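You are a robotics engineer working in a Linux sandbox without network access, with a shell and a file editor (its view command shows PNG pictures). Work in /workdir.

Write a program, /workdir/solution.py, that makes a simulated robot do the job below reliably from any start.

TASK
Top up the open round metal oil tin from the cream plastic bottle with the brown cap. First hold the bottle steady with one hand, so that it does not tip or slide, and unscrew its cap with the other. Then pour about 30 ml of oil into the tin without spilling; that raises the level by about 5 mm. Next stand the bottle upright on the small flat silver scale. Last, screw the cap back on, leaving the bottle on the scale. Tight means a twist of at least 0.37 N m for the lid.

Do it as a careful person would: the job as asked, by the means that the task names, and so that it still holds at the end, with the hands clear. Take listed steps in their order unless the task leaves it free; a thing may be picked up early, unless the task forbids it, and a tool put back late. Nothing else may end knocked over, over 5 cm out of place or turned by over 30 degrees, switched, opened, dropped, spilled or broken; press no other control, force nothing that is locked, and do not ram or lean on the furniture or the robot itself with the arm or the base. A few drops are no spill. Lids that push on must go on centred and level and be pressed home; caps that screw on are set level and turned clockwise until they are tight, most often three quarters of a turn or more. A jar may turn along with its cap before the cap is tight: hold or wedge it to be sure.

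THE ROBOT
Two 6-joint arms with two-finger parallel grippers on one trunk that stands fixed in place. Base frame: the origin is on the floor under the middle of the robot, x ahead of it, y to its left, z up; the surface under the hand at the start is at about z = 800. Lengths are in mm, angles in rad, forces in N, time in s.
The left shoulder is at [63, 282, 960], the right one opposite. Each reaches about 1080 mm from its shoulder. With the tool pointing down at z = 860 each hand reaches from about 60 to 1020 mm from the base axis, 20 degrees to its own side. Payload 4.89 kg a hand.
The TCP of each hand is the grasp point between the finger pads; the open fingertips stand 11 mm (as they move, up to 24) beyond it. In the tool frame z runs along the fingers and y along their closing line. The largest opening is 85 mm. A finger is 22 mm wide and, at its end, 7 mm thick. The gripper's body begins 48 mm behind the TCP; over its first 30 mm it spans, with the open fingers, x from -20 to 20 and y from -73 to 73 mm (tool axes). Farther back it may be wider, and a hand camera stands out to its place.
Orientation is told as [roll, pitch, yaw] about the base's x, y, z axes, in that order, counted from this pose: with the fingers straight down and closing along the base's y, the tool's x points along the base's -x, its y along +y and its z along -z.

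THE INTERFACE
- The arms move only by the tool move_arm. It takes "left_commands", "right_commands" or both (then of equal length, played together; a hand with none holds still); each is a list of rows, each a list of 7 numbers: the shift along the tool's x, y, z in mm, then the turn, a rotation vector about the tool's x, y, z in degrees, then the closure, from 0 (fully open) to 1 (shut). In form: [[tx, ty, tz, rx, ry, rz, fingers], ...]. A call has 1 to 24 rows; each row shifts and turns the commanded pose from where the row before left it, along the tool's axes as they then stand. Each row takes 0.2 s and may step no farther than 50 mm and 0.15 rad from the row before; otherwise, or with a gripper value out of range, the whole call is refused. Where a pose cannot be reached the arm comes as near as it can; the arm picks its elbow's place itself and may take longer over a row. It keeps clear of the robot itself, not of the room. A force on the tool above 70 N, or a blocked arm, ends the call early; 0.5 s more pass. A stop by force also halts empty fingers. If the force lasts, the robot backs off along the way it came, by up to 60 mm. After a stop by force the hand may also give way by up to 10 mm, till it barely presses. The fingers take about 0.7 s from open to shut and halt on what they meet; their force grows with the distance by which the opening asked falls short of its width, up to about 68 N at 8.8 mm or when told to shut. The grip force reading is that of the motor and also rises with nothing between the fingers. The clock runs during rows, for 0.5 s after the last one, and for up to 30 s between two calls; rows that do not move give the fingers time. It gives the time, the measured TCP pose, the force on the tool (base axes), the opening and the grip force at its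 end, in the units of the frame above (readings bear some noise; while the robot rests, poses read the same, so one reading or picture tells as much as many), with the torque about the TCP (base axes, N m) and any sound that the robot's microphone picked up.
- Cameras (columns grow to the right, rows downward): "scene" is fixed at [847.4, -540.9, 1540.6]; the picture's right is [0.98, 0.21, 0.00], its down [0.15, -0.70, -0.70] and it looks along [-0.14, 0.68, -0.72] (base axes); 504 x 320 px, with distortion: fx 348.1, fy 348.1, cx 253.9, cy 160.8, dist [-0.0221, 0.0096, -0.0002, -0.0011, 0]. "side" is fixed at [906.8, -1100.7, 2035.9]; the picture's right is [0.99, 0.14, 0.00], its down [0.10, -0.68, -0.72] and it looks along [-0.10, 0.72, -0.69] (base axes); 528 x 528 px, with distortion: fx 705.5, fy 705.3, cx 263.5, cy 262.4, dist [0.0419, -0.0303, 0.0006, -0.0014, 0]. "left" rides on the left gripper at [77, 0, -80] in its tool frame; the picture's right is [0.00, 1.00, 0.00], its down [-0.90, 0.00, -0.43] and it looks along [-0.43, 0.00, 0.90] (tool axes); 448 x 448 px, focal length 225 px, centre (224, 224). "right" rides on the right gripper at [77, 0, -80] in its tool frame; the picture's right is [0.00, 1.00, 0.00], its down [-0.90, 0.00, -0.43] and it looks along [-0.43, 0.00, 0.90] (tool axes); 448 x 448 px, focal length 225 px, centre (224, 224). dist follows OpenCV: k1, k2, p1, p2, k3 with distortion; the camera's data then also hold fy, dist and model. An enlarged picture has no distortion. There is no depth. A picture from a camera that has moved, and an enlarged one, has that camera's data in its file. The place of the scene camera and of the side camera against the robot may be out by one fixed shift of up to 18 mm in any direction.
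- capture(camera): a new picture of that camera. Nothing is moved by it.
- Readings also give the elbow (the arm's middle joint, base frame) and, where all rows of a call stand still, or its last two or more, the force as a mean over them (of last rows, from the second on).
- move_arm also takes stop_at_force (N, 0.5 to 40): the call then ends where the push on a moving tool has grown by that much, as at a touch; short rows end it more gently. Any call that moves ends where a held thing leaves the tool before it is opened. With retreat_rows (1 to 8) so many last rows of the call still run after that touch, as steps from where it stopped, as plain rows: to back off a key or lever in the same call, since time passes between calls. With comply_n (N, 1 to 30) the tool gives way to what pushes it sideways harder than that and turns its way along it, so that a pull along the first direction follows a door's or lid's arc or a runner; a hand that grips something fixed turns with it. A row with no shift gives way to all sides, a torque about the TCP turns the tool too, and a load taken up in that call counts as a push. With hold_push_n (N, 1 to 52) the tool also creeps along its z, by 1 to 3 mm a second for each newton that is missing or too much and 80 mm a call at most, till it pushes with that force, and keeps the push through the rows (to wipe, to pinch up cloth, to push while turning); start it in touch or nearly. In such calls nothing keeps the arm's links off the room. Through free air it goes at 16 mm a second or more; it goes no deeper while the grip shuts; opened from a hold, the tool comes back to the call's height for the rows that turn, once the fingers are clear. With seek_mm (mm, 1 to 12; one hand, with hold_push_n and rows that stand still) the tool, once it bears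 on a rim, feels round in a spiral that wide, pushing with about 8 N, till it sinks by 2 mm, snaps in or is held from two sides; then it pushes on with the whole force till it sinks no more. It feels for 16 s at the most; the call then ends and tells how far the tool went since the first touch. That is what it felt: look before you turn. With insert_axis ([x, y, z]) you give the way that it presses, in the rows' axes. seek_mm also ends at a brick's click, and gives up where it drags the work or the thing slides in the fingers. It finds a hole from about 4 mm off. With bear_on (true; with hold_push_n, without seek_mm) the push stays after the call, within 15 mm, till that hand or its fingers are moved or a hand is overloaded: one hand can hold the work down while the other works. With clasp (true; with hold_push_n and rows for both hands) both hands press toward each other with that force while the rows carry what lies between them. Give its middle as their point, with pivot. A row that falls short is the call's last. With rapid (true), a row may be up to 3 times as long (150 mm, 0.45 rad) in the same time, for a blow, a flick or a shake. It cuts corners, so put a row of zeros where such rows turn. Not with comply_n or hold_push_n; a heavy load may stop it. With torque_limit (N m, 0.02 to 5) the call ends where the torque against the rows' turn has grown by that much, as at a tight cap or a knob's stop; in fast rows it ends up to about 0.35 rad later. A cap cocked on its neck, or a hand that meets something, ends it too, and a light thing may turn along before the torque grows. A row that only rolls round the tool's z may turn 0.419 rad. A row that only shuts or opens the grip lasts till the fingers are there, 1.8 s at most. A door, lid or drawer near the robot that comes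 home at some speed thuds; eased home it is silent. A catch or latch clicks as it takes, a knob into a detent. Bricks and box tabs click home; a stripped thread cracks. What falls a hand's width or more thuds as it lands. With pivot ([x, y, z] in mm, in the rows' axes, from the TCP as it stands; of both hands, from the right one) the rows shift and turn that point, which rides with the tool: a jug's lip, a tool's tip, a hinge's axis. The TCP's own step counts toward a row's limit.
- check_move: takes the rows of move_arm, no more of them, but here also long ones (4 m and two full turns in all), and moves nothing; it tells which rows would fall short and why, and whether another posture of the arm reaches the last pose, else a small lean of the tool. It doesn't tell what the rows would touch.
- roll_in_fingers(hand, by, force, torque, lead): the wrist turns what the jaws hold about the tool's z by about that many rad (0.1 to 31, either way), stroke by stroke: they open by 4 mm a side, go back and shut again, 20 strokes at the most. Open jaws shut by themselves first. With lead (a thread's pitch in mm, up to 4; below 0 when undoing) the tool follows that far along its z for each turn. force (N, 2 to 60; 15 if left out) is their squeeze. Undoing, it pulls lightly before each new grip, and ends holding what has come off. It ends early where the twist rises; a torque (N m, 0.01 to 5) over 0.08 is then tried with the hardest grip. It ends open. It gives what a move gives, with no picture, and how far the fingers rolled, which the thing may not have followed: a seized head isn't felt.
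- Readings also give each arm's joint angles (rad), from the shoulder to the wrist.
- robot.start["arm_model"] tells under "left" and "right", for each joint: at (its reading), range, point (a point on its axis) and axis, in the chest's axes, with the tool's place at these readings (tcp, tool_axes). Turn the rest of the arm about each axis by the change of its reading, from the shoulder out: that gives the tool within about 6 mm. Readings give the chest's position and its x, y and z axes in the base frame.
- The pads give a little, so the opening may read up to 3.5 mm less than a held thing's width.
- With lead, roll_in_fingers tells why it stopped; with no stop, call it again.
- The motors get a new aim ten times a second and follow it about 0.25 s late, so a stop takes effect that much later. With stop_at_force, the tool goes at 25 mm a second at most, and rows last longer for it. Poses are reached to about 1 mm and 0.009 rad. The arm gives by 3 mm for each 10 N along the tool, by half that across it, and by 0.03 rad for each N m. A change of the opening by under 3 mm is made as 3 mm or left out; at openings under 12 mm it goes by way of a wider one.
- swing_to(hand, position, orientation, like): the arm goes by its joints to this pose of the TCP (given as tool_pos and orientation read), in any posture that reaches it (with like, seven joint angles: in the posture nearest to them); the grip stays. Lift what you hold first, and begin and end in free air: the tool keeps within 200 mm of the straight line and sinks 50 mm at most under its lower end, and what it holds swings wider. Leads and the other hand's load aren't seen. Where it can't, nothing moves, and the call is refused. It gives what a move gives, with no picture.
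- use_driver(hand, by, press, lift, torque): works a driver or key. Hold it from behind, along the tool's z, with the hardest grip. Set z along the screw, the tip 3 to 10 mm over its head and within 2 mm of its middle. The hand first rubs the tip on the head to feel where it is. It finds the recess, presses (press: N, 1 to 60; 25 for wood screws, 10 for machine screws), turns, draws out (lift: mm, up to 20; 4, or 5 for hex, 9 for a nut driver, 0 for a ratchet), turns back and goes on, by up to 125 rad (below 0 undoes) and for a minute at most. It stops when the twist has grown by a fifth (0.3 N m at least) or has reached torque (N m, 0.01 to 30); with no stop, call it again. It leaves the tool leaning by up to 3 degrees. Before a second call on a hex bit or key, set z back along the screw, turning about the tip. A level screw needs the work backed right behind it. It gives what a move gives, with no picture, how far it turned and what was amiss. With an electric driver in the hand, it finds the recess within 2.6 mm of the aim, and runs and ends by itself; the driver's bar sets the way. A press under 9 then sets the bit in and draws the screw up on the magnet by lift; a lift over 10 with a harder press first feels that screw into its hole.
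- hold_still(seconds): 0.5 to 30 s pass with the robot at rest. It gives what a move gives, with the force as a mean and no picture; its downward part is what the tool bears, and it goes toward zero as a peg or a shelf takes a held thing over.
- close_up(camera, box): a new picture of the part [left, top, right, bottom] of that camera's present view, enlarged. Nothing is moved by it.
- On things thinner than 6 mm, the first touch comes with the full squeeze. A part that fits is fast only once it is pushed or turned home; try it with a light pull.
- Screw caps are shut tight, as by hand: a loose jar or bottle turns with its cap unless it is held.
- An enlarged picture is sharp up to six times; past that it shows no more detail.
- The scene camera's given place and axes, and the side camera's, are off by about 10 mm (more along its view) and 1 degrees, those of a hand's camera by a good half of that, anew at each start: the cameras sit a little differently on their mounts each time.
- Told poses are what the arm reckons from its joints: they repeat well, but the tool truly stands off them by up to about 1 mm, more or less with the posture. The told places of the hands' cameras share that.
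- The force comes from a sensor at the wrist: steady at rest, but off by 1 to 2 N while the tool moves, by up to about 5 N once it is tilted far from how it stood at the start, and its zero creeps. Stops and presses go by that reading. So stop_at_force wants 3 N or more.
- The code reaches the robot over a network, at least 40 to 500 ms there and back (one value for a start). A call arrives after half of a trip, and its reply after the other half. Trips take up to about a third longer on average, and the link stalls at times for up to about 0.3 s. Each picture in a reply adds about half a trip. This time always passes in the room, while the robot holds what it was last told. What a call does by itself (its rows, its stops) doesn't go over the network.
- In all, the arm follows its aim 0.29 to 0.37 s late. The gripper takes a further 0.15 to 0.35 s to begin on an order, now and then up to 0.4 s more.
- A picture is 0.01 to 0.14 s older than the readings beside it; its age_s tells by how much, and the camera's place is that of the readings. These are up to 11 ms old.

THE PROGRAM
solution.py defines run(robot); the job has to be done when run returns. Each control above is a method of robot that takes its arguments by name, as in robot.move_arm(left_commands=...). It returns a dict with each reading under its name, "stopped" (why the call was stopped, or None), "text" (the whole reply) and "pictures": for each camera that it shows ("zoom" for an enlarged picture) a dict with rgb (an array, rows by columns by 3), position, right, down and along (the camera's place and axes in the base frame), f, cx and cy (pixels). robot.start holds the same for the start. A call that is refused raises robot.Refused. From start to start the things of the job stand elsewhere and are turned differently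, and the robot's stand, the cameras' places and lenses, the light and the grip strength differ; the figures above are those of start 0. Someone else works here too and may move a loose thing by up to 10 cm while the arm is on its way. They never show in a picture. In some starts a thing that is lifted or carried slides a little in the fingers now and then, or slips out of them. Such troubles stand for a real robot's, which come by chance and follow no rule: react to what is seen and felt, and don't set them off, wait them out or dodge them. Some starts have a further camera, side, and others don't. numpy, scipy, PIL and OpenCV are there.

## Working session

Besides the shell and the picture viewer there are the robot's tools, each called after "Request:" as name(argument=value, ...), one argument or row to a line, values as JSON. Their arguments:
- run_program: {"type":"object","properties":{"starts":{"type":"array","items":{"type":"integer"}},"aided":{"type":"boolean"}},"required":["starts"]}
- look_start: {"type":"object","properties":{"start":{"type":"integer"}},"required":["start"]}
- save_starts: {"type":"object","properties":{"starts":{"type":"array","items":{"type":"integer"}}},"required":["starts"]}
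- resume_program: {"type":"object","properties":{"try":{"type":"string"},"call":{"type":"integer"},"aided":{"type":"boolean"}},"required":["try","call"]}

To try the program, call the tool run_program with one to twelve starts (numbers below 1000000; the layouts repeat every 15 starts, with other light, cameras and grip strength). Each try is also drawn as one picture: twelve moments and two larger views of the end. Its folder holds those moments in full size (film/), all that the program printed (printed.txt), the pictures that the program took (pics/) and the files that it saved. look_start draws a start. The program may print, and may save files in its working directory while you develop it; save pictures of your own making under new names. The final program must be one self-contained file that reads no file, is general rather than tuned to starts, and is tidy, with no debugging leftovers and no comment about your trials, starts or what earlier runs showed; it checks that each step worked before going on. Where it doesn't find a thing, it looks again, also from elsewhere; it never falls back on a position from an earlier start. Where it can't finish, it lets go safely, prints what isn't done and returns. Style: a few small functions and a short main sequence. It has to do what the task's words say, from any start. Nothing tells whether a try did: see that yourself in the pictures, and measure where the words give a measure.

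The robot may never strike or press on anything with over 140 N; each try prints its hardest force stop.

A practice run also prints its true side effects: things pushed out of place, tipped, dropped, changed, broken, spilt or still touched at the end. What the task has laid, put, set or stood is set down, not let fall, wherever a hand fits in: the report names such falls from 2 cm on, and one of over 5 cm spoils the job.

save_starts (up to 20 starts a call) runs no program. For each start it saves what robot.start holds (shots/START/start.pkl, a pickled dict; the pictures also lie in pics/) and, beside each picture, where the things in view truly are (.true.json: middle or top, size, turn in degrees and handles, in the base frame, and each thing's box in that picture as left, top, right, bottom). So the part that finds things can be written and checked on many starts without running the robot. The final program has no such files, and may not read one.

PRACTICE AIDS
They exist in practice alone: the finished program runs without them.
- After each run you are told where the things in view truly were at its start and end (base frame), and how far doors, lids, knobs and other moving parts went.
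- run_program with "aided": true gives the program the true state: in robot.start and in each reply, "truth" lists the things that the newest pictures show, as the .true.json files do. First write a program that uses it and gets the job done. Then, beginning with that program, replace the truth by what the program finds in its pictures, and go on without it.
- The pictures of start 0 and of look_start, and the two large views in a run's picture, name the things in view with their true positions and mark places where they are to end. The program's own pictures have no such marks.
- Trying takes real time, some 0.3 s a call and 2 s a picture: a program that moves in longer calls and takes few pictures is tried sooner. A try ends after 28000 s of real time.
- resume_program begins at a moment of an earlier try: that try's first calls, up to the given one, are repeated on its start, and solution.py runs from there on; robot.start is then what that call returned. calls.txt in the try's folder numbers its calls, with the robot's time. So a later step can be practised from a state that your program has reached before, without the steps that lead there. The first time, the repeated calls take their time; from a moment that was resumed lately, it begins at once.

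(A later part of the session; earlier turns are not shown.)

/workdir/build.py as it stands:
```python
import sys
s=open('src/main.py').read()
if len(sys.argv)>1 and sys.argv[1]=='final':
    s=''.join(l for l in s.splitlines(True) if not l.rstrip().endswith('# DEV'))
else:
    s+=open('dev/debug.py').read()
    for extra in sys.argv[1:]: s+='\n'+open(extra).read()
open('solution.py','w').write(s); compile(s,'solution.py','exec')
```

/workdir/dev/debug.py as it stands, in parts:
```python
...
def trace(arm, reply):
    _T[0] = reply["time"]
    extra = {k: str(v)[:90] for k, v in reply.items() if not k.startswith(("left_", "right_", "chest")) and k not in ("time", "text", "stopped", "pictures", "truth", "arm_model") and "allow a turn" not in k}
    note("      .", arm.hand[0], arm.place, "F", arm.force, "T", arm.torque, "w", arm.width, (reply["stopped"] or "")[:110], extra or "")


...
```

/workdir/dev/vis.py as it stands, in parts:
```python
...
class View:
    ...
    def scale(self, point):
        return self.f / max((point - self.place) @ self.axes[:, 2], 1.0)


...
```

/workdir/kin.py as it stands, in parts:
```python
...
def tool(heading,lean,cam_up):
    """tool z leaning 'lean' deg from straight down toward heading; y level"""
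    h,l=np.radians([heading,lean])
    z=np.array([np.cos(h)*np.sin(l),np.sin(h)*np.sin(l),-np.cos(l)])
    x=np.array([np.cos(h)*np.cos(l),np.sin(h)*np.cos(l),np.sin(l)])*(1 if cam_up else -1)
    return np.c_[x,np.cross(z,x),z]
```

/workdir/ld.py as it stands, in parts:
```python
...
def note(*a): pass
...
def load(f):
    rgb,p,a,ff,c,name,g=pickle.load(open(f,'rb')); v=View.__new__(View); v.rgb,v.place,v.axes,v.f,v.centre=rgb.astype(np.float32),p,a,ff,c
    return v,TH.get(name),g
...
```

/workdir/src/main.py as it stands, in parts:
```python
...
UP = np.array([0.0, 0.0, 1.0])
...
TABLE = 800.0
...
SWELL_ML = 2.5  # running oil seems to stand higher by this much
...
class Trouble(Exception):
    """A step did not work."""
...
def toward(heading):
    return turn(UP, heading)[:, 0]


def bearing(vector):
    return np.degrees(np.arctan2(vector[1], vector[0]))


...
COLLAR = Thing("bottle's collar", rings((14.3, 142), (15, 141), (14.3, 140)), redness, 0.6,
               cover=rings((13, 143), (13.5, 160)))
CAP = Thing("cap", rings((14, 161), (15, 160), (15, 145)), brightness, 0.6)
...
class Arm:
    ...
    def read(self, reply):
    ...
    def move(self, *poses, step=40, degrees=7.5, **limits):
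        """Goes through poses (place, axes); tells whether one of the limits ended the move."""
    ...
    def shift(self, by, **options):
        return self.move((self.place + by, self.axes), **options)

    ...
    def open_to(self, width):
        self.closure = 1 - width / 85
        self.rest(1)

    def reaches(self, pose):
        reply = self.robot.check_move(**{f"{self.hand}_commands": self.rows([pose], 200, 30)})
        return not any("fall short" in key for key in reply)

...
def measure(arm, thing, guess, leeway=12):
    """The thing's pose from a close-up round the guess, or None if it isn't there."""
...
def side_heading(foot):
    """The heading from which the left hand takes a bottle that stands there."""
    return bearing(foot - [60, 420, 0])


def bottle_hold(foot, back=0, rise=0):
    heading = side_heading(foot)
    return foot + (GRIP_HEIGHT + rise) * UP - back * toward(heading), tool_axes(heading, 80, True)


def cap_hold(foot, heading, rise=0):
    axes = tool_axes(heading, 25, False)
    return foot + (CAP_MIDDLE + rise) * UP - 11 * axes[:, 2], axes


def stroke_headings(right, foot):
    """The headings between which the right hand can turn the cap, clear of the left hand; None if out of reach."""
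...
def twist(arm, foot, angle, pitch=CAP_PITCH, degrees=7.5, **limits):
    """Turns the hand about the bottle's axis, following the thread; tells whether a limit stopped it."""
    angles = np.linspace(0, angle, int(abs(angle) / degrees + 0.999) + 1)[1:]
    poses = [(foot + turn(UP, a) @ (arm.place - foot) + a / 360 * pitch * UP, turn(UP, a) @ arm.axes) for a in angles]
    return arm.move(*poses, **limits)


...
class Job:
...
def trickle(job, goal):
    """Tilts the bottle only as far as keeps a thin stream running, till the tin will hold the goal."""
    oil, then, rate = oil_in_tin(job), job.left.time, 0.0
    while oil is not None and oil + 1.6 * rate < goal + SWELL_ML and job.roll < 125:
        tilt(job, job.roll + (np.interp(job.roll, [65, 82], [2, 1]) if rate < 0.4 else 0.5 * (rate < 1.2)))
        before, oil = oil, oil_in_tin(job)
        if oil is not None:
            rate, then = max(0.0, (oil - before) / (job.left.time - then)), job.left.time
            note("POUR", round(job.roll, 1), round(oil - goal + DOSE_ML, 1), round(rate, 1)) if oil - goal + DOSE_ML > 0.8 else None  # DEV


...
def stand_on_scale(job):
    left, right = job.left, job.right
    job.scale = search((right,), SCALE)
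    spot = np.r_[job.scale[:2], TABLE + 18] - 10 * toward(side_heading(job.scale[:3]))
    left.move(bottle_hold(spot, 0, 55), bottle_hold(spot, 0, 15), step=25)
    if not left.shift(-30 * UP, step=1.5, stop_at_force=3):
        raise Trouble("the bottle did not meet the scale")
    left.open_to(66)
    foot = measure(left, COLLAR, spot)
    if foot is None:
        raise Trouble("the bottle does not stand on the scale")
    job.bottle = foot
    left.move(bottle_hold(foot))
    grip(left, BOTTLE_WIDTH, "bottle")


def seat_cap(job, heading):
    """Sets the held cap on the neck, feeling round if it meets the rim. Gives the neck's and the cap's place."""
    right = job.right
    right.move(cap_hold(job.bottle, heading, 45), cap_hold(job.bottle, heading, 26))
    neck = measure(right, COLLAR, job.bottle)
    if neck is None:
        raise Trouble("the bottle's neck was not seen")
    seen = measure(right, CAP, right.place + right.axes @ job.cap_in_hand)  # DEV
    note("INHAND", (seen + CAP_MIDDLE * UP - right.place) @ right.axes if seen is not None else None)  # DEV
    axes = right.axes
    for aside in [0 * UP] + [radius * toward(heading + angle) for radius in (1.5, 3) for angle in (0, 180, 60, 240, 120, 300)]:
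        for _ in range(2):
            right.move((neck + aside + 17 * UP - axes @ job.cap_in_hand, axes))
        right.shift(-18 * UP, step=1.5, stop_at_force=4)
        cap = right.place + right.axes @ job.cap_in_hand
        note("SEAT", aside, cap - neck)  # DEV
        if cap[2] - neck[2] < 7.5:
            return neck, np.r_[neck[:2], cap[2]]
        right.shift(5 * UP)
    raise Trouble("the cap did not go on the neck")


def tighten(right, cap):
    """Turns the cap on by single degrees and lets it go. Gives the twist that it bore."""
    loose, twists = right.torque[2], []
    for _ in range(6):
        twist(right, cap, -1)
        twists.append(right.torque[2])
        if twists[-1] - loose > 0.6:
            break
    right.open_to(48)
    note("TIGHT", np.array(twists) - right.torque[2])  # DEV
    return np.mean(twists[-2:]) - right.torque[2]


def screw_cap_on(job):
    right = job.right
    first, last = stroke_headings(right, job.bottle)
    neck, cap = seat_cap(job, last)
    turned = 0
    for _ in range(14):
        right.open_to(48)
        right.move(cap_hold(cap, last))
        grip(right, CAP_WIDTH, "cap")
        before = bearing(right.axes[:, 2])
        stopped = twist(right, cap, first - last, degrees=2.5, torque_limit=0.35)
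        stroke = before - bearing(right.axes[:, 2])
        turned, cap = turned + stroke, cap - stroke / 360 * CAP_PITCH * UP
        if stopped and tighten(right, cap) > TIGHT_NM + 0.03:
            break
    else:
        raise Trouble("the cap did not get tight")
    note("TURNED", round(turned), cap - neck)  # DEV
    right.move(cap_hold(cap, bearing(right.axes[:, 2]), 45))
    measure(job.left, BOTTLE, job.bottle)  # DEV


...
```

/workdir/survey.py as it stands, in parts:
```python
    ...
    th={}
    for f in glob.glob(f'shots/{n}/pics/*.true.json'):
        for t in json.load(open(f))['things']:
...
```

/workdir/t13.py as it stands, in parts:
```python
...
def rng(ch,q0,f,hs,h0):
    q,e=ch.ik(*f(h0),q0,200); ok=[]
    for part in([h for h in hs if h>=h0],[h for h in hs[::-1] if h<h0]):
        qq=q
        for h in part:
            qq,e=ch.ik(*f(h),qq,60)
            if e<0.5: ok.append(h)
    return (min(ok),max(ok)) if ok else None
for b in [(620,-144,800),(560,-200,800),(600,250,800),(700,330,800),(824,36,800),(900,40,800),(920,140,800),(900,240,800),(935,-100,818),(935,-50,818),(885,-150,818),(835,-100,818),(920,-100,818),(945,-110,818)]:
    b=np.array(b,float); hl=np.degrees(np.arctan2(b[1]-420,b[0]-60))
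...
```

```bash
cd /workdir && cut -c1-330 runs/015_start30/log.txt | grep -v '   \. r.*w 29.1  $'; ls runs/015_start30/pics | tail -8
```

```text
 191.7       . l [918.9 -93.7 900.8] F [ 0.9 -1.1  8.3] T [0.63 0.95 0.04] w 54.9  
 194.3       . r [ 918.7 -100.5  995.7] F [ 0.1 -0.2  1.3] T [-0.01  0.02  0.02] w 29.1 stopped in row 5 (right hand): the force on the tool changed by as much as was asked; the commanded pose now l {'stopped in row 5 (right hand)': 'the force on the tool changed by as much as was asked; the commanded pose now lies on the '}
 194.3 TOUCH [-0.13 -0.87 14.25]
 198.7       . r [919.  -99.4 986.3] F [ 0.2  -0.05  3.59] T [-0.04  0.03  0.03] w 29.1 stopped in row 2 (right hand): it sank and bears again, or is held from two sides; the commanded pose is now t {'the right tool went since the first touch': '[0.4, 1.3, -9.4]', 'stopped in row 2 (right hand)': 'it sank and bears again, or is 
 198.7 SEEK [0.92 0.69 4.87] time: 198.7 | left_tool_pos: [918.8, -94.1, 900.8] | left_orientation: [0.021, 1.4, 2.625] | left_wrist_force: [1.1, -0.7, 7.7] | left_mean force: [1.17, -1.03, 8.23] | left_torque: [0.59, 0.93, 0.06] | left_width: 54.9 | left_finger_force: 72.5 | left_joint angles: [0.363, 1.148, 0.0, 0.665, 0.068, 
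 203.9       . r [ 921.  -100.   997.8] F [-0.2  0.2 -0.1] T [0.   0.   0.01] w 29.1 stopped in row 3 (right hand): the force on the tool changed by as much as was asked; the commanded pose now l {'stopped in row 3 (right hand)': 'the force on the tool changed by as much as was asked; the commanded pose now lies on the '}
 203.9 TOUCH [ 2.92  0.09 16.37]
 210.6       . r [918.4 -98.6 986.1] F [-0.44  0.25  3.89] T [-0.03  0.05  0.03] w 29.1 stopped in row 2 (right hand): it sank and bears again, or is held from two sides; the commanded pose is now t {'the right tool went since the first touch': '[-2.4, 1.5, -9.4]', 'stopped in row 2 (right hand)': 'it sank and bears again, or is
 210.6 SEEK [0.85 0.66 4.66] time: 210.6 | left_tool_pos: [918.5, -94.0, 900.6] | left_orientation: [0.019, 1.4, 2.622] | left_wrist_force: [0.7, -0.4, 8.3] | left_mean force: [1.32, -1.31, 7.93] | left_torque: [0.64, 1.05, 0.0] | left_width: 54.9 | left_finger_force: 71.9 | left_joint angles: [0.363, 1.147, 0.0, 0.67, 0.072, -1
 215.8       . r [ 919.1 -101.4  995.8] F [0.  0.2 1.3] T [-0.04 -0.03  0.  ] w 29.1 stopped in row 5 (right hand): the force on the tool changed by as much as was asked; the commanded pose now l {'stopped in row 5 (right hand)': 'the force on the tool changed by as much as was asked; the commanded pose now lies on the '}
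 215.8 TOUCH [ 0.13 -2.24 14.33]
 223.6       . r [919.  -98.7 986.1] F [-0.38 -0.04  4.25] T [-0.04  0.    0.02] w 29.1 stopped in row 2 (right hand): it sank and bears again, or is held from two sides; the commanded pose is now t {'the right tool went since the first touch': '[-0.1, 2.8, -9.4]', 'stopped in row 2 (right hand)': 'it sank and bears again, or is
 223.6 SEEK [0.16 0.93 4.65] time: 223.6 | left_tool_pos: [918.7, -93.9, 900.6] | left_orientation: [0.017, 1.4, 2.62] | left_wrist_force: [1.6, -0.2, 8.5] | left_mean force: [1.64, -1.06, 8.02] | left_torque: [0.65, 0.98, 0.02] | left_width: 54.9 | left_finger_force: 72.3 | left_joint angles: [0.363, 1.147, 0.0, 0.668, 0.07, -1
 228.6       . r [ 916.  -100.3  995.4] F [ 0.1 -0.1  1.5] T [-0.03 -0.07  0.  ] w 29.1 stopped in row 5 (right hand): the force on the tool changed by as much as was asked; the commanded pose now l {'stopped in row 5 (right hand)': 'the force on the tool changed by as much as was asked; the commanded pose now lies on the '}
 228.6 TOUCH [-2.84 -0.67 13.95]
 237.2       . r [918.3 -98.5 986.1] F [ 0.34 -0.86  4.36] T [-0.02  0.    0.02] w 29.1 stopped in row 2 (right hand): it sank and bears again, or is held from two sides; the commanded pose is now t {'the right tool went since the first touch': '[2.1, 1.7, -9.4]', 'stopped in row 2 (right hand)': 'it sank and bears again, or is 
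 237.2 SEEK [0.37 0.35 4.64] time: 237.2 | left_tool_pos: [918.4, -94.0, 900.5] | left_orientation: [0.019, 1.401, 2.623] | left_wrist_force: [-0.1, 0.1, 8.3] | left_mean force: [0.67, -0.47, 8.38] | left_torque: [0.64, 0.96, 0.03] | left_width: 54.3 | left_finger_force: 71.4 | left_joint angles: [0.363, 1.145, 0.0, 0.672, 0.073
249_zoom.json
249_zoom.png
255_right.json
255_right.png
256_zoom.json
256_zoom.png
257_zoom.json
257_zoom.png
```

```bash
cd /workdir && cat > dev/x_tight.py <<'E'

def run(robot):
    job = Job(robot); left, right = job.left, job.right
    left.closure = right.closure = 1.0
    cap = np.array([920.89,-94.65,819.7])
    def tq(n=3):
        T=[]
        for _ in range(n):
            r=robot.hold_still(seconds=0.5); right.read(r); left.read(r); T.append((right.torque[2], left.torque[2]))
        return np.mean(T,0)
    out=[]
    for a in [-1]*6+[-2]*7+[1]*8+[2]*5:
        twist(right, cap, a); t=tq(); out.append((bearing(right.axes[:,2]), bearing(left.axes[:,2]), *t))
    note("\n", np.array(out))
E
python build.py dev/x_tight.py
```

```text
(no output)
```

Request:
resume_program(
  try="014_start30",
  call=235,
)

```text
start 30: the program ran to its end; ended at 376 s after 104 calls; force stops 0; side effects: oil bottle is still touched; oil bottle/cap is still touched; picture: runs/016_start30/film.png
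truly, at the start (base frame, mm): bottle of rust guard oil middle [812.0, 137.0, 879.0], turned 17.0 degrees; open oil tin middle [977.0, 118.0, 820.0], turned 131.0 degrees; small parts scale pan top [953.0, -100.0, 818.0], turned -90.0 degrees; steel parts tray middle [550.0, 145.0, 817.0], turned -90.0 degrees; cleaning sponge middle [640.0, -180.0, 816.0]; lid middle [812.0, 137.0, 953.0], turned 17.0 degrees; round boring tool bit middle [527.0, -15.0, 806.0], turned -90.0 degrees; round boring tool bit middle [617.0, -15.0, 806.0], turned -90.0 degrees; spanner middle [793.0, -120.0, 804.0], turned -89.0 degrees
truly, at the end (base frame, mm): bottle of rust guard oil middle [921.0, -96.0, 897.0], turned 13.0 degrees; open oil tin middle [977.0, 118.0, 820.0], turned 131.0 degrees; small parts scale pan top [953.0, -100.0, 818.0], turned -90.0 degrees; lid middle [921.0, -96.0, 972.0], turned 50.0 degrees; small parts scale middle [935.0, -100.0, 809.0], turned -90.0 degrees; small parts scale tare button middle [849.0, -155.0, 819.0], slid to -0.0 (shut 0.0, open 2.0); spanner middle [793.0, -120.0, 804.0], turned -89.0 degrees; cleaning sponge middle [640.0, -180.0, 816.0]; feed bracket with lead screw middle [1024.0, -396.0, 845.0], turned 10.0 degrees; bearing ring of the feed bracket middle [1073.0, -372.0, 846.0], turned to 0.0 degrees (shut 0.0, open 360.0); round boring tool bit middle [617.0, -15.0, 806.0], turned -90.0 degrees; wing nut of the short-handled threaded sleeve middle [1051.0, -466.0, 836.0], turned to -0.3 degrees (shut -1440.0, open 7743.0); round boring tool bit middle [527.0, -15.0, 806.0], turned -90.0 degrees; nozzle of the short torch neck middle [810.0, -483.0, 809.0], turned -148.0 degrees; lead screw middle [971.0, -506.0, 838.0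], turned to -0.0 degrees (shut 0.0, open -24840.0); blue coupler of the feed motor middle [1276.0, -309.0, 813.0], turned -62.0 degrees
truly, parts that move: small parts scale tare button slides from 0 (shut) to 2 (open) mm: -0 at the start, -0 to -0 on the way, -0 at the end; bearing ring of the feed bracket turns from 0 (shut) to 360 (open) degrees: 0 at the start, 0 to 0 on the way, 0 at the end; wing nut of the short-handled threaded sleeve turns from -1440 (shut) to 7743 (open) degrees: -0.3 at the start, -0.3 to -0.3 on the way, -0.3 at the end; lead screw turns from 0 (shut) to -24840 (open) degrees: -0 at the start, -0 to -0 on the way, -0 at the end
```

```bash
cd /workdir && grep -v '   \. ' runs/016_start30/log.txt
```

```text
 375.7 
 [[ 59.69 -31.57   0.06   0.  ]
 [ 59.   -32.03   0.36  -0.3 ]
 [ 57.81 -32.2    0.4   -0.33]
 [ 57.12 -32.2    0.43  -0.39]
 [ 55.92 -32.31   0.46  -0.43]
 [ 55.   -32.31   0.48  -0.44]
 [ 53.01 -32.43   0.53  -0.48]
 [ 50.95 -32.43   0.59  -0.53]
 [ 48.83 -32.6    0.67  -0.58]
 [ 47.23 -32.65   0.69  -0.63]
 [ 45.28 -32.65   0.72  -0.65]
 [ 43.1  -32.65   0.73  -0.64]
 [ 41.33 -32.77   0.71  -0.66]
 [ 41.73 -32.37   0.55  -0.48]
 [ 42.61 -31.91   0.27  -0.2 ]
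 [ 42.93 -31.51   0.08   0.02]
 [ 43.89 -31.17  -0.19   0.27]
 [ 44.58 -30.65  -0.44   0.53]
 [ 45.48 -30.71  -0.43   0.52]
 [ 46.93 -30.82  -0.37   0.47]
 [ 47.87 -30.82  -0.35   0.45]
 [ 49.34 -30.54  -0.54   0.65]
 [ 51.23 -30.31  -0.63   0.78]
 [ 53.43 -30.31  -0.65   0.77]
 [ 55.41 -30.42  -0.65   0.74]
 [ 57.42 -30.42  -0.57   0.69]]
```

```bash
cd /workdir && cat > t18.py <<'E'
src=open('t13.py').read(); exec(src[:src.index('for b in')])
import json,glob
P={}
for n in range(15):
    T={}
    for f in glob.glob(f'shots/{n}/pics/*.true.json'):
        j=json.load(open(f)); T.update({t['name']:t for t in (j if isinstance(j,list) else j.get('things',j.get('truth',[])))})
    print(n,T['bottle of rust guard oil']['centre'][:2],T['open oil tin']['centre'][:2],T['small parts scale pan']['top'][:2],end=' | ')
    P[tuple(T['small parts scale pan']['top'])]=1
print()
for p in P:
  for back in (0,10,20):
    hl=np.degrees(np.arctan2(p[1]-420,p[0]-60)); b=np.array(p)-back*np.array([np.cos(np.radians(hl)),np.sin(np.radians(hl)),0])
    def fr(h,dz=0): Q=tool(h,25,False); return b+[0,0,153+dz]-11*Q[:,2],Q
    print(p,back,round(hl),'left',[rng(L,qL,lambda h:(b+[0,0,83+dz],tool(h,80,True)),list(range(-80,41,5)),5*round(hl/5)) for dz in(0,30,55)],'right',[rng(R,qR,lambda h:fr(h,dz),list(range(-40,131,5)),20) for dz in(0,26,45)])
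E
python t18.py
```

```text
[[-2.97 -1.66  0.03 -1.15 -2.97 -3.05]
 [ 2.97  1.95  2.86  4.76  2.97  3.05]]
0 [812.0, 137.0] [977.0, 118.0] [953.0, -100.0] | 1 [767.0, 81.0] [954.0, 126.0] [903.0, -100.0] | 2 [753.0, 194.0] [870.0, 76.0] [903.0, -100.0] | 3 [620.0, -144.0] [810.0, 184.0] [903.0, -150.0] | 4 [809.0, 127.0] [813.0, 241.0] [903.0, -100.0] | 5 [789.0, 53.0] [942.0, 131.0] [953.0, -100.0] | 6 [797.0, 58.0] [805.0, 163.0] [853.0, -100.0] | 7 [738.0, 241.0] [849.0, 143.0] [903.0, -100.0] | 8 [820.0, 83.0] [914.0, 217.0] [953.0, -50.0] | 9 [713.0, 150.0] [853.0, 94.0] [853.0, -100.0] | 10 [824.0, 36.0] [855.0, 179.0] [953.0, -100.0] | 11 [756.0, 87.0] [751.0, 218.0] [853.0, -100.0] | 12 [766.0, 200.0] [875.0, 115.0] [903.0, -50.0] | 13 [754.0, 145.0] [950.0, 159.0] [903.0, -100.0] | 14 [694.0, 245.0] [844.0, 190.0] [853.0, -100.0] | 
(953.0, -100.0, 818.0) 0 -30 left [(-40, -15), (-40, -20), (-35, -25)] right [(-35, 75), (-30, 70), (-25, 65)]
(953.0, -100.0, 818.0) 10 -30 left [(-50, -10), (-45, -15), (-45, -15)] right [(-40, 80), (-35, 75), (-30, 70)]
(953.0, -100.0, 818.0) 20 -30 left [(-50, -5), (-50, -10), (-50, -10)] right [(-40, 80), (-35, 75), (-35, 75)]
(903.0, -100.0, 818.0) 0 -32 left [(-60, 0), (-60, 0), (-60, -5)] right [(-40, 100), (-40, 95), (-40, 90)]
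(903.0, -100.0, 818.0) 10 -32 left [(-65, 5), (-65, 0), (-60, 0)] right [(-40, 100), (-40, 100), (-40, 95)]
(903.0, -100.0, 818.0) 20 -32 left [(-65, 5), (-65, 5), (-65, 5)] right [(-40, 105), (-40, 100), (-40, 100)]
(903.0, -150.0, 818.0) 0 -34 left [(-55, -15), (-50, -15), (-50, -15)] right [(-40, 105), (-40, 100), (-40, 95)]
(903.0, -150.0, 818.0) 10 -34 left [(-60, -10), (-55, -10), (-55, -10)] right [(-40, 105), (-40, 100), (-40, 100)]
(903.0, -150.0, 818.0) 20 -34 left [(-60, -5), (-60, -5), (-60, -10)] right [(-40, 110), (-40, 105), (-40, 100)]
(853.0, -100.0, 818.0) 0 -33 left [(-75, 10), (-70, 10), (-70, 10)] right [(-40, 120), (-40, 115), (-40, 115)]
(853.0, -100.0, 818.0) 10 -33 left [(-75, 10), (-75, 10), (-75, 10)] right [(-40, 125), (-40, 120), (-40, 115)]
(853.0, -100.0, 818.0) 20 -33 left [(-75, 15), (-75, 15), (-75, 15)] right [(-40, 125), (-40, 125), (-40, 120)]
(953.0, -50.0, 818.0) 0 -28 left [(-50, -5), (-50, -5), (-50, -5)] right [(-20, 65), (-15, 60), (-10, 55)]
(953.0, -50.0, 818.0) 10 -28 left [(-55, 0), (-55, 0), (-50, 0)] right [(-25, 70), (-20, 65), (-15, 60)]
(953.0, -50.0, 818.0) 20 -28 left [(-55, 5), (-55, 5), (-55, 0)] right [(-30, 75), (-25, 70), (-20, 65)]
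(903.0, -50.0, 818.0) 0 -29 left [(-65, 10), (-65, 10), (-65, 5)] right [(-40, 90), (-40, 90), (-40, 85)]
(903.0, -50.0, 818.0) 10 -29 left [(-65, 10), (-65, 10), (-65, 10)] right [(-40, 95), (-40, 90), (-40, 90)]
(903.0, -50.0, 818.0) 20 -29 left [(-70, 15), (-70, 15), (-70, 15)] right [(-40, 100), (-40, 95), (-40, 90)]
```

```bash
cd /workdir && python - <<'E'
s=open('src/main.py').read()
a=s.index('def seat_cap'); b=s.index('def screw_cap_on')
s=s[:a]+'''def seat_cap(job, heading):
    """Sets the held cap on the neck, feeling round if it meets the rim. Gives the neck's and the cap's place."""
    right = job.right
    right.move(cap_hold(job.bottle, heading, 45), cap_hold(job.bottle, heading, 26))
    neck = measure(right, COLLAR, job.bottle)
    if neck is None:
        raise Trouble("the bottle's neck was not seen")
    seen = measure(right, CAP, right.place + right.axes @ job.cap_in_hand)  # DEV
    right.move((neck + 19 * UP - right.axes @ job.cap_in_hand, right.axes))
    right.shift(-20 * UP, step=1.5, stop_at_force=3)
    note("TOUCH", right.place + right.axes @ job.cap_in_hand - neck)  # DEV
    if (right.place + right.axes @ job.cap_in_hand - neck)[2] > 7.5:
        right.move(*[(right.place, right.axes)] * 2, hold_push_n=5, seek_mm=6, insert_axis=(-UP @ right.axes).tolist())
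    cap = right.place + right.axes @ job.cap_in_hand
    note("SEAT", cap - neck)  # DEV
    if cap[2] - neck[2] > 7.5:
        raise Trouble("the cap did not go on the neck")
    return neck, np.r_[neck[:2], cap[2]]


def tighten(right, cap):
    """Turns the cap on in small steps and lets it go. Gives the twist that it bore."""
    twists = []
    for _ in range(9):
        twist(right, cap, -2)
        twists.append(right.torque[2])
        if np.mean(twists[-2:]) > 0.56:
            break
    right.open_to(48)
    note("TIGHT", np.array(twists) - right.torque[2])  # DEV
    return np.mean(twists[-2:]) - right.torque[2]


'''+s[b:]
s=s.replace('''    spot = np.r_[job.scale[:2], TABLE + 18] - 10 * toward(side_heading(job.scale[:3]))
''','''    pan = np.r_[job.scale[:2], TABLE + 18] + 18 * toward(job.scale[3])
    for short in (8, 18, 28, 38):
        spot = pan - short * toward(side_heading(pan))
        if left.reaches(bottle_hold(spot, -5, 55)) and stroke_headings(right, spot):
            break
    else:
        raise Trouble("the scale is out of reach")
''')
s=s.replace("while oil is not None and oil + 1.6 * rate < goal + SWELL_ML","while oil is not None and oil + 1.2 * rate < goal + SWELL_ML")
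open('src/main.py','w').write(s)
d=open('dev/debug.py').read()
d=d.replace('''(reply["stopped"] or "")[:110], extra or "")''','''"g", reply[arm.hand + "_finger_force"], (reply["stopped"] or "")[:70], extra or "")''').replace('"chest"))','"chest", "stopped in"))')
open('dev/debug.py','w').write(d)
E
python build.py
```

```text
(no output)
```

Request:
run_program(
  starts=[31,32,34,36,37,38,39,40],
)

```text
start 31: the program ran to its end; ended at 244 s after 240 calls; force stops 0; side effects: none; picture: runs/017_start31/film.png
truly, at the start (base frame, mm): bottle of rust guard oil middle [767.0, 81.0, 879.0], turned 151.0 degrees; open oil tin middle [954.0, 126.0, 820.0], turned -102.0 degrees; small parts scale pan top [903.0, -100.0, 818.0], turned -90.0 degrees; cleaning sponge middle [590.0, -180.0, 816.0]; round boring tool bit middle [477.0, -15.0, 806.0], turned -90.0 degrees; steel parts tray middle [500.0, 145.0, 817.0], turned -90.0 degrees; round boring tool bit middle [567.0, -15.0, 806.0], turned -90.0 degrees; lid middle [767.0, 81.0, 953.0], turned 151.0 degrees; spanner middle [743.0, -120.0, 804.0], turned -89.0 degrees; small parts scale tare button middle [799.0, -155.0, 819.0], slid to -0.0 (shut 0.0, open 2.0); oiling brush middle [550.0, -500.0, 808.0], turned -90.0 degrees
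truly, at the end (base frame, mm): bottle of rust guard oil middle [890.0, -97.0, 897.0], turned 144.0 degrees; open oil tin middle [954.0, 126.0, 820.0], turned -102.0 degrees; small parts scale pan top [903.0, -100.0, 818.0], turned -90.0 degrees; lid middle [890.0, -97.0, 972.0], turned -177.0 degrees; small parts scale tare button middle [799.0, -155.0, 819.0], slid to -0.0 (shut 0.0, open 2.0); spanner middle [743.0, -120.0, 804.0], turned -89.0 degrees; small parts scale middle [885.0, -100.0, 809.0], turned -90.0 degrees; cleaning sponge middle [590.0, -180.0, 816.0]; round boring tool bit middle [567.0, -15.0, 806.0], turned -90.0 degrees; round boring tool bit middle [477.0, -15.0, 806.0], turned -90.0 degrees; nozzle of the short torch neck middle [760.0, -483.0, 809.0], turned -148.0 degrees; oiling brush middle [550.0, -500.0, 808.0], turned -90.0 degrees; nozzle of the long torch neck middle [746.0, -510.0, 809.0], turned -128.0 degrees; steel parts tray middle [500.0, 145.0, 817.0], turned -90.0 degrees; short torch neck middle [793.0, -501.0, 809.0], turned -148.0 degrees; bag of torch necks and nozzles middle [814.0, -511.0, 805.0]
truly, parts that move: small parts scale tare button slides from 0 (shut) to 2 (open) mm: -0 at the start, -0 to -0 on the way, -0 at the end; bearing ring of the feed bracket turns from 0 (shut) to 360 (open) degrees: 0 at the start, 0 to 0 on the way, 0 at the end; wing nut of the short-handled threaded sleeve turns from -1440 (shut) to 7743 (open) degrees: -0.3 at the start, -0.3 to -0.3 on the way, -0.3 at the end; lead screw turns from 0 (shut) to -24840 (open) degrees: -0 at the start, -0 to -0 on the way, -0 at the end

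start 32: the program ran to its end; ended at 325 s after 227 calls; force stops 0; side effects: none; picture: runs/017_start32/film.png
truly, at the start (base frame, mm): bottle of rust guard oil middle [753.0, 194.0, 879.0], turned 131.0 degrees; open oil tin middle [870.0, 76.0, 820.0], turned 76.0 degrees; small parts scale pan top [903.0, -100.0, 818.0], turned -90.0 degrees; lid middle [753.0, 194.0, 953.0], turned 131.0 degrees; cleaning sponge middle [590.0, -180.0, 816.0]; round boring tool bit middle [567.0, -15.0, 806.0], turned -90.0 degrees; round boring tool bit middle [477.0, -15.0, 806.0], turned -90.0 degrees; spanner middle [743.0, -120.0, 804.0], turned -89.0 degrees; steel parts tray middle [500.0, 145.0, 817.0], turned -90.0 degrees; small parts scale tare button middle [799.0, -155.0, 819.0], slid to -0.0 (shut 0.0, open 2.0)
truly, at the end (base frame, mm): bottle of rust guard oil middle [894.0, -99.0, 897.0], turned 117.0 degrees; open oil tin middle [870.0, 76.0, 820.0], turned 76.0 degrees; small parts scale pan top [903.0, -100.0, 818.0], turned -90.0 degrees; lid middle [894.0, -99.0, 972.0], turned 156.0 degrees; small parts scale tare button middle [799.0, -155.0, 819.0], slid to -0.0 (shut 0.0, open 2.0); spanner middle [743.0, -120.0, 804.0], turned -89.0 degrees; small parts scale middle [885.0, -100.0, 809.0], turned -90.0 degrees; cleaning sponge middle [590.0, -180.0, 816.0]; round boring tool bit middle [567.0, -15.0, 806.0], turned -90.0 degrees; nozzle of the short torch neck middle [760.0, -483.0, 809.0], turned -148.0 degrees; round boring tool bit middle [477.0, -15.0, 806.0], turned -90.0 degrees; oiling brush middle [550.0, -500.0, 808.0], turned -90.0 degrees; nozzle of the long torch neck middle [746.0, -510.0, 809.0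], turned -128.0 degrees; steel parts tray middle [500.0, 145.0, 817.0], turned -90.0 degrees; short torch neck middle [793.0, -501.0, 809.0], turned -148.0 degrees; bag of torch necks and nozzles middle [814.0, -511.0, 805.0]
truly, parts that move: small parts scale tare button slides from 0 (shut) to 2 (open) mm: -0 at the start, -0 to -0 on the way, -0 at the end; bearing ring of the feed bracket turns from 0 (shut) to 360 (open) degrees: 0 at the start, 0 to 0 on the way, 0 at the end; wing nut of the short-handled threaded sleeve turns from -1440 (shut) to 7743 (open) degrees: -0.3 at the start, -0.3 to -0.3 on the way, -0.3 at the end; lead screw turns from 0 (shut) to -24840 (open) degrees: -0 at the start, -0 to -0 on the way, -0 at the end

start 34: the program ran to its end; ended at 274 s after 234 calls; force stops 0; side effects: none; picture: runs/017_start34/film.png
truly, at the start (base frame, mm): bottle of rust guard oil middle [809.0, 127.0, 879.0], turned 141.0 degrees; open oil tin middle [813.0, 241.0, 820.0], turned 85.0 degrees; small parts scale pan top [903.0, -100.0, 818.0], turned -90.0 degrees; cleaning sponge middle [590.0, -180.0, 816.0]; round boring tool bit middle [477.0, -15.0, 806.0], turned -90.0 degrees; round boring tool bit middle [567.0, -15.0, 806.0], turned -90.0 degrees; lid middle [809.0, 127.0, 953.0], turned 141.0 degrees; spanner middle [743.0, -120.0, 804.0], turned -89.0 degrees; small parts scale tare button middle [799.0, -155.0, 819.0], slid to -0.0 (shut 0.0, open 2.0); steel parts tray middle [500.0, 145.0, 817.0], turned -90.0 degrees; oiling brush middle [550.0, -500.0, 808.0], turned -90.0 degrees
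truly, at the end (base frame, mm): bottle of rust guard oil middle [890.0, -93.0, 897.0], turned 131.0 degrees; open oil tin middle [813.0, 241.0, 820.0], turned 85.0 degrees; small parts scale pan top [903.0, -100.0, 818.0], turned -90.0 degrees; lid middle [890.0, -93.0, 972.0], turned 168.0 degrees; small parts scale tare button middle [799.0, -155.0, 819.0], slid to -0.0 (shut 0.0, open 2.0); spanner middle [743.0, -120.0, 804.0], turned -89.0 degrees; small parts scale middle [885.0, -100.0, 809.0], turned -90.0 degrees; round boring tool bit middle [567.0, -15.0, 806.0], turned -90.0 degrees; cleaning sponge middle [590.0, -180.0, 816.0]; round boring tool bit middle [477.0, -15.0, 806.0], turned -90.0 degrees; nozzle of the short torch neck middle [760.0, -483.0, 809.0], turned -148.0 degrees; oiling brush middle [550.0, -500.0, 808.0], turned -90.0 degrees; nozzle of the long torch neck middle [746.0, -510.0, 809.0], turned -128.0 degrees; steel parts tray middle [500.0, 145.0, 817.0], turned -90.0 degrees; short torch neck middle [793.0, -501.0, 809.0], turned -148.0 degrees; bag of torch necks and nozzles middle [814.0, -511.0, 805.0]
truly, parts that move: small parts scale tare button slides from 0 (shut) to 2 (open) mm: -0 at the start, -0 to -0 on the way, -0 at the end; bearing ring of the feed bracket turns from 0 (shut) to 360 (open) degrees: 0 at the start, 0 to 0 on the way, 0 at the end; wing nut of the short-handled threaded sleeve turns from -1440 (shut) to 7743 (open) degrees: -0.3 at the start, -0.3 to -0.3 on the way, -0.3 at the end; lead screw turns from 0 (shut) to -24840 (open) degrees: -0 at the start, -0 to -0 on the way, -0 at the end

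start 36: the program ran to its end; ended at 343 s after 228 calls; force stops 0; side effects: none; picture: runs/017_start36/film.png
truly, at the start (base frame, mm): bottle of rust guard oil middle [797.0, 58.0, 879.0], turned -106.0 degrees; open oil tin middle [805.0, 163.0, 820.0], turned -19.0 degrees; small parts scale pan top [853.0, -100.0, 818.0], turned -90.0 degrees; steel parts tray middle [450.0, 145.0, 817.0], turned -90.0 degrees; cleaning sponge middle [540.0, -180.0, 816.0]; round boring tool bit middle [517.0, -15.0, 806.0], turned -90.0 degrees; spanner middle [693.0, -120.0, 804.0], turned -89.0 degrees; round boring tool bit middle [427.0, -15.0, 806.0], turned -90.0 degrees; small parts scale tare button middle [749.0, -155.0, 819.0], slid to -0.0 (shut 0.0, open 2.0); lid middle [797.0, 58.0, 953.0], turned -106.0 degrees
truly, at the end (base frame, mm): bottle of rust guard oil middle [844.0, -96.0, 897.0], turned -110.0 degrees; open oil tin middle [805.0, 163.0, 820.0], turned -19.0 degrees; small parts scale pan top [853.0, -100.0, 818.0], turned -90.0 degrees; lid middle [844.0, -96.0, 972.0], turned -75.0 degrees; small parts scale tare button middle [749.0, -155.0, 819.0], slid to -0.0 (shut 0.0, open 2.0); small parts scale middle [835.0, -100.0, 809.0], turned -90.0 degrees; spanner middle [693.0, -120.0, 804.0], turned -89.0 degrees; round boring tool bit middle [517.0, -15.0, 806.0], turned -90.0 degrees; cleaning sponge middle [540.0, -180.0, 816.0]; nozzle of the short torch neck middle [710.0, -482.0, 809.0], turned -148.0 degrees; nozzle of the long torch neck middle [696.0, -510.0, 809.0], turned -128.0 degrees; round boring tool bit middle [427.0, -15.0, 806.0], turned -90.0 degrees; short torch neck middle [743.0, -501.0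, 809.0], turned -148.0 degrees; oiling brush middle [500.0, -500.0, 808.0], turned -90.0 degrees; feed bracket with lead screw middle [924.0, -396.0, 845.0], turned 10.0 degrees; bag of torch necks and nozzles middle [764.0, -511.0, 805.0]
truly, parts that move: small parts scale tare button slides from 0 (shut) to 2 (open) mm: -0 at the start, -0 to -0 on the way, -0 at the end; bearing ring of the feed bracket turns from 0 (shut) to 360 (open) degrees: 0 at the start, 0 to 0 on the way, 0 at the end; wing nut of the short-handled threaded sleeve turns from -1440 (shut) to 7743 (open) degrees: -0.3 at the start, -0.3 to -0.3 on the way, -0.3 at the end; lead screw turns from 0 (shut) to -24840 (open) degrees: -0 at the start, -0 to -0 on the way, -0 at the end

start 37: the program ran to its end; ended at 297 s after 235 calls; force stops 0; side effects: none; picture: runs/017_start37/film.png
truly, at the start (base frame, mm): bottle of rust guard oil middle [738.0, 241.0, 879.0], turned 86.0 degrees; open oil tin middle [849.0, 143.0, 820.0], turned 165.0 degrees; small parts scale pan top [903.0, -100.0, 818.0], turned -90.0 degrees; lid middle [738.0, 241.0, 953.0], turned 86.0 degrees; round boring tool bit middle [477.0, -15.0, 806.0], turned -90.0 degrees; round boring tool bit middle [567.0, -15.0, 806.0], turned -90.0 degrees; cleaning sponge middle [590.0, -180.0, 816.0]; steel parts tray middle [500.0, 145.0, 817.0], turned -90.0 degrees; spanner middle [743.0, -120.0, 804.0], turned -89.0 degrees
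truly, at the end (base frame, mm): bottle of rust guard oil middle [892.0, -98.0, 897.0], turned 72.0 degrees; open oil tin middle [849.0, 143.0, 820.0], turned 165.0 degrees; small parts scale pan top [903.0, -100.0, 818.0], turned -90.0 degrees; lid middle [892.0, -98.0, 972.0], turned 104.0 degrees; small parts scale tare button middle [799.0, -155.0, 819.0], slid to -0.0 (shut 0.0, open 2.0); spanner middle [743.0, -120.0, 804.0], turned -89.0 degrees; small parts scale middle [885.0, -100.0, 809.0], turned -90.0 degrees; cleaning sponge middle [590.0, -180.0, 816.0]; round boring tool bit middle [567.0, -15.0, 806.0], turned -90.0 degrees; nozzle of the short torch neck middle [760.0, -482.0, 809.0], turned -148.0 degrees; round boring tool bit middle [477.0, -15.0, 806.0], turned -90.0 degrees; oiling brush middle [550.0, -500.0, 808.0], turned -90.0 degrees; nozzle of the long torch neck middle [746.0, -510.0, 809.0], turned -128.0 degrees; steel parts tray middle [500.0, 145.0, 817.0], turned -90.0 degrees; short torch neck middle [793.0, -501.0, 809.0], turned -148.0 degrees; bag of torch necks and nozzles middle [814.0, -511.0, 805.0]
truly, parts that move: small parts scale tare button slides from 0 (shut) to 2 (open) mm: -0 at the start, -0 to -0 on the way, -0 at the end; bearing ring of the feed bracket turns from 0 (shut) to 360 (open) degrees: 0 at the start, 0 to 0 on the way, 0 at the end; wing nut of the short-handled threaded sleeve turns from -1440 (shut) to 7743 (open) degrees: -0.3 at the start, -0.3 to -0.3 on the way, -0.3 at the end; lead screw turns from 0 (shut) to -24840 (open) degrees: -0 at the start, -0 to -0 on the way, -0 at the end

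start 38: the program ran to its end; ended at 271 s after 249 calls; force stops 0; side effects: none; picture: runs/017_start38/film.png
truly, at the start (base frame, mm): bottle of rust guard oil middle [820.0, 83.0, 879.0], turned -7.0 degrees; open oil tin middle [914.0, 217.0, 820.0], turned 130.0 degrees; small parts scale pan top [953.0, -50.0, 818.0], turned -90.0 degrees; steel parts tray middle [550.0, 195.0, 817.0], turned -90.0 degrees; cleaning sponge middle [640.0, -130.0, 816.0]; round boring tool bit middle [527.0, 35.0, 806.0], turned -90.0 degrees; round boring tool bit middle [617.0, 35.0, 806.0], turned -90.0 degrees
truly, at the end (base frame, mm): bottle of rust guard oil middle [944.0, -52.0, 897.0], turned -12.0 degrees; open oil tin middle [914.0, 217.0, 820.0], turned 130.0 degrees; small parts scale pan top [953.0, -50.0, 818.0], turned -90.0 degrees; lid middle [944.0, -52.0, 972.0], turned 11.0 degrees; small parts scale tare button middle [849.0, -105.0, 819.0], slid to -0.0 (shut 0.0, open 2.0); spanner middle [793.0, -70.0, 804.0], turned -89.0 degrees; small parts scale middle [935.0, -50.0, 809.0], turned -90.0 degrees; round boring tool bit middle [617.0, 35.0, 806.0], turned -90.0 degrees; cleaning sponge middle [640.0, -130.0, 816.0]; oiling brush middle [600.0, -450.0, 808.0], turned -90.0 degrees; nozzle of the short torch neck middle [810.0, -432.0, 809.0], turned -148.0 degrees; round boring tool bit middle [527.0, 35.0, 806.0], turned -90.0 degrees; short torch neck middle [843.0, -451.0, 809.0], turned -148.0 degrees; steel parts tray middle [550.0, 195.0, 817.0], turned -90.0 degrees; long torch neck middle [844.0, -477.0, 809.0], turned -128.0 degrees; bag of torch necks and nozzles middle [864.0, -461.0, 805.0]
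truly, parts that move: small parts scale tare button slides from 0 (shut) to 2 (open) mm: -0 at the start, -0 to -0 on the way, -0 at the end; bearing ring of the feed bracket turns from 0 (shut) to 360 (open) degrees: 0 at the start, 0 to 0 on the way, 0 at the end; wing nut of the short-handled threaded sleeve turns from -1440 (shut) to 7743 (open) degrees: -0.3 at the start, -0.3 to -0.3 on the way, -0.3 at the end; lead screw turns from 0 (shut) to -24840 (open) degrees: -0 at the start, -0 to -0 on the way, -0 at the end

start 39: the program ran to its end; ended at 265 s after 230 calls; force stops 0; side effects: none; picture: runs/017_start39/film.png
truly, at the start (base frame, mm): bottle of rust guard oil middle [713.0, 150.0, 879.0], turned -159.0 degrees; open oil tin middle [853.0, 94.0, 820.0], turned 141.0 degrees; small parts scale pan top [853.0, -100.0, 818.0], turned -90.0 degrees; lid middle [713.0, 150.0, 953.0], turned -159.0 degrees; cleaning sponge middle [540.0, -180.0, 816.0]; round boring tool bit middle [517.0, -15.0, 806.0], turned -90.0 degrees; spanner middle [693.0, -120.0, 804.0], turned -89.0 degrees; round boring tool bit middle [427.0, -15.0, 806.0], turned -90.0 degrees; small parts scale tare button middle [749.0, -155.0, 819.0], slid to -0.0 (shut 0.0, open 2.0); steel parts tray middle [450.0, 145.0, 817.0], turned -90.0 degrees; oiling brush middle [500.0, -500.0, 808.0], turned -90.0 degrees
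truly, at the end (base frame, mm): bottle of rust guard oil middle [846.0, -99.0, 897.0], turned -170.0 degrees; open oil tin middle [853.0, 94.0, 820.0], turned 141.0 degrees; small parts scale pan top [853.0, -100.0, 818.0], turned -90.0 degrees; lid middle [846.0, -99.0, 972.0], turned -130.0 degrees; small parts scale tare button middle [749.0, -155.0, 819.0], slid to -0.0 (shut 0.0, open 2.0); small parts scale middle [835.0, -100.0, 809.0], turned -90.0 degrees; spanner middle [693.0, -120.0, 804.0], turned -89.0 degrees; round boring tool bit middle [517.0, -15.0, 806.0], turned -90.0 degrees; cleaning sponge middle [540.0, -180.0, 816.0]; nozzle of the short torch neck middle [710.0, -483.0, 809.0], turned -148.0 degrees; nozzle of the long torch neck middle [696.0, -510.0, 809.0], turned -128.0 degrees; round boring tool bit middle [427.0, -15.0, 806.0], turned -90.0 degrees; short torch neck middle [743.0, -501.0, 809.0], turned -148.0 degrees; oiling brush middle [500.0, -500.0, 808.0], turned -90.0 degrees; bag of torch necks and nozzles middle [764.0, -511.0, 805.0]; feed bracket with lead screw middle [924.0, -396.0, 845.0], turned 10.0 degrees
truly, parts that move: small parts scale tare button slides from 0 (shut) to 2 (open) mm: -0 at the start, -0 to -0 on the way, -0 at the end; bearing ring of the feed bracket turns from 0 (shut) to 360 (open) degrees: 0 at the start, 0 to 0 on the way, 0 at the end; wing nut of the short-handled threaded sleeve turns from -1440 (shut) to 7743 (open) degrees: -0.3 at the start, -0.3 to -0.3 on the way, -0.3 at the end; lead screw turns from 0 (shut) to -24840 (open) degrees: -0 at the start, -0 to -0 on the way, -0 at the end

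start 40: the program ran to its end; ended at 272 s after 237 calls; force stops 0; side effects: none; picture: runs/017_start40/film.png
truly, at the start (base frame, mm): bottle of rust guard oil middle [824.0, 36.0, 879.0], turned -154.0 degrees; open oil tin middle [855.0, 179.0, 820.0], turned -23.0 degrees; small parts scale pan top [953.0, -100.0, 818.0], turned -90.0 degrees; steel parts tray middle [550.0, 145.0, 817.0], turned -90.0 degrees; cleaning sponge middle [640.0, -180.0, 816.0]; round boring tool bit middle [527.0, -15.0, 806.0], turned -90.0 degrees; round boring tool bit middle [617.0, -15.0, 806.0], turned -90.0 degrees; lid middle [824.0, 36.0, 953.0], turned -154.0 degrees; spanner middle [793.0, -120.0, 804.0], turned -89.0 degrees
truly, at the end (base frame, mm): bottle of rust guard oil middle [939.0, -97.0, 897.0], turned -159.0 degrees; open oil tin middle [855.0, 179.0, 820.0], turned -23.0 degrees; small parts scale pan top [953.0, -100.0, 818.0], turned -90.0 degrees; lid middle [939.0, -97.0, 972.0], turned -121.0 degrees; small parts scale tare button middle [849.0, -155.0, 819.0], slid to -0.0 (shut 0.0, open 2.0); spanner middle [793.0, -120.0, 804.0], turned -89.0 degrees; small parts scale middle [935.0, -100.0, 809.0], turned -90.0 degrees; cleaning sponge middle [640.0, -180.0, 816.0]; round boring tool bit middle [617.0, -15.0, 806.0], turned -90.0 degrees; oiling brush middle [600.0, -500.0, 808.0], turned -90.0 degrees; round boring tool bit middle [527.0, -15.0, 806.0], turned -90.0 degrees; nozzle of the short torch neck middle [810.0, -482.0, 809.0], turned -148.0 degrees; steel parts tray middle [550.0, 145.0, 817.0], turned -90.0 degrees; nozzle of the long torch neck middle [796.0, -510.0, 809.0], turned -128.0 degrees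; short torch neck middle [843.0, -501.0, 809.0], turned -148.0 degrees; bag of torch necks and nozzles middle [864.0, -511.0, 805.0]
truly, parts that move: small parts scale tare button slides from 0 (shut) to 2 (open) mm: -0 at the start, -0 to -0 on the way, -0 at the end; bearing ring of the feed bracket turns from 0 (shut) to 360 (open) degrees: 0 at the start, 0 to 0 on the way, 0 at the end; wing nut of the short-handled threaded sleeve turns from -1440 (shut) to 7743 (open) degrees: -0.3 at the start, -0.3 to -0.3 on the way, -0.3 at the end; lead screw turns from 0 (shut) to -24840 (open) degrees: -0 at the start, -0 to -0 on the way, -0 at the end
```

```bash
cd /workdir; cat > summ.py <<'E'
import sys,glob,re
for d in sorted(glob.glob(f'runs/{sys.argv[1]}*'),key=lambda s:int(s.split('start')[1])):
    L=open(d+'/log.txt').read().splitlines(); g=lambda k:[re.sub(r'\s+',' ',l.split(k,1)[1]).strip() for l in L if k in l and '   . ' not in l]
    fits=[(float(l.split()[-1]),l.split()[2]) for l in L if ' fit ' in l and ' cap ' not in l]
    G=[float(l.split(' g ')[1].split()[0]) for l in L if ' g ' in l and '. r' in l]
    print(d[9:],'t',L[-1].split()[0],'g',round(max(G)),'pull',len(g(' pull')),'| POURED',[x[:15] for x in g('POURED')],'| z',[x[x.rindex(' '):-1] for x in g('TOUCH')+g('SEAT')],'| turn',[x.split()[0] for x in g('TURNED')],'| T',g('TIGHT'),'| low',[f for f in fits if f[0]<0.6],g('TROUBLE') or '',g('AGAIN') or '')
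E
python summ.py 017; for s in 31 32 34 36 37 38 39 40; do grep "left bottle's collar" runs/017_start$s/log.txt | sed 's/.* d //' | tr '\n' ' '; echo; done
```

```text
start31 t 243.8 g 63 pull 5 | POURED ['30.0 roll 91.96'] | z [' 3.39', ' 3.39'] | turn ['254'] | T ['[0.3 0.44 0.49 0.54 0.61]'] | low []  
start32 t 325.0 g 66 pull 5 | POURED ['30.9 roll 93.57'] | z [' 13.61', ' '] | turn ['253'] | T ['[0.29 0.41 0.45 0.47 0.55]'] | low []  
start34 t 273.6 g 67 pull 5 | POURED ['30.7 roll 90.46'] | z [' 13.81', ' '] | turn ['256'] | T ['[0.32 0.46 0.47 0.56 0.62 0.64]'] | low []  
start36 t 343.2 g 76 pull 5 | POURED ['31.8 roll 93.07'] | z [' 13.52', ' 3.29'] | turn ['258'] | T ['[0.38 0.46 0.52 0.57]'] | low []  
start37 t 296.8 g 64 pull 5 | POURED ['33.4 roll 93.07'] | z [' 12.96', ' 2.51'] | turn ['256'] | T ['[0.46 0.48 0.53 0.56 0.66]'] | low []  
start38 t 270.8 g 75 pull 5 | POURED ['31.3 roll 94.47'] | z [' 13.86', ' 4.41'] | turn ['252'] | T ['[0.36 0.43 0.48 0.5 0.54]'] | low []  
start39 t 264.9 g 74 pull 5 | POURED ['29.6 roll 93.53'] | z [' 17.59', ' 4.24'] | turn ['252'] | T ['[0.37 0.45 0.49 0.57]'] | low []  
start40 t 272.1 g 67 pull 5 | POURED ['32.1 roll 93.31'] | z [' 13.35', ' 4.09'] | turn ['257'] | T ['[0.34 0.45 0.5 0.55 0.63]'] | low []  
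[-0.03  0.19  0.79] 0.95 [-0.33  0.72  0.67] 0.93 [ 0.34 -0.05 -1.  ] 0.93 
[0.12 0.42 0.51] 0.89 [ 0.98 -0.48 -0.29] 0.95 [ 1.78 -0.43  0.25] 0.98 
[-0.25  0.39 -0.73] 0.91 [ 0.68  0.84 -0.45] 0.91 [-1.07 -0.44  0.1 ] 0.89 
[-0.49 -0.91  0.01] 0.95 [-0.89 -1.15  0.  ] 0.93 [ 0.32 -1.24  0.05] 0.89 
[-0.36 -0.06 -0.11] 0.95 [-0.04 -0.43 -0.64] 0.95 [-0.18 -0.13  0.65] 0.93 
[ 0.23  0.4  -0.26] 0.91 [-0.6  -0.18 -0.16] 0.91 [ 2.56 -1.37  0.31] 0.93 
[-0.   -0.81 -1.42] 0.91 [ 0.46 -0.6  -1.37] 0.95 [-0.17 -1.94  0.86] 0.89 
[ 0.05  0.18 -0.22] 0.89 [-0.52  0.34 -0.1 ] 1.0 [ 0.09 -0.05 -0.84] 0.93 
```

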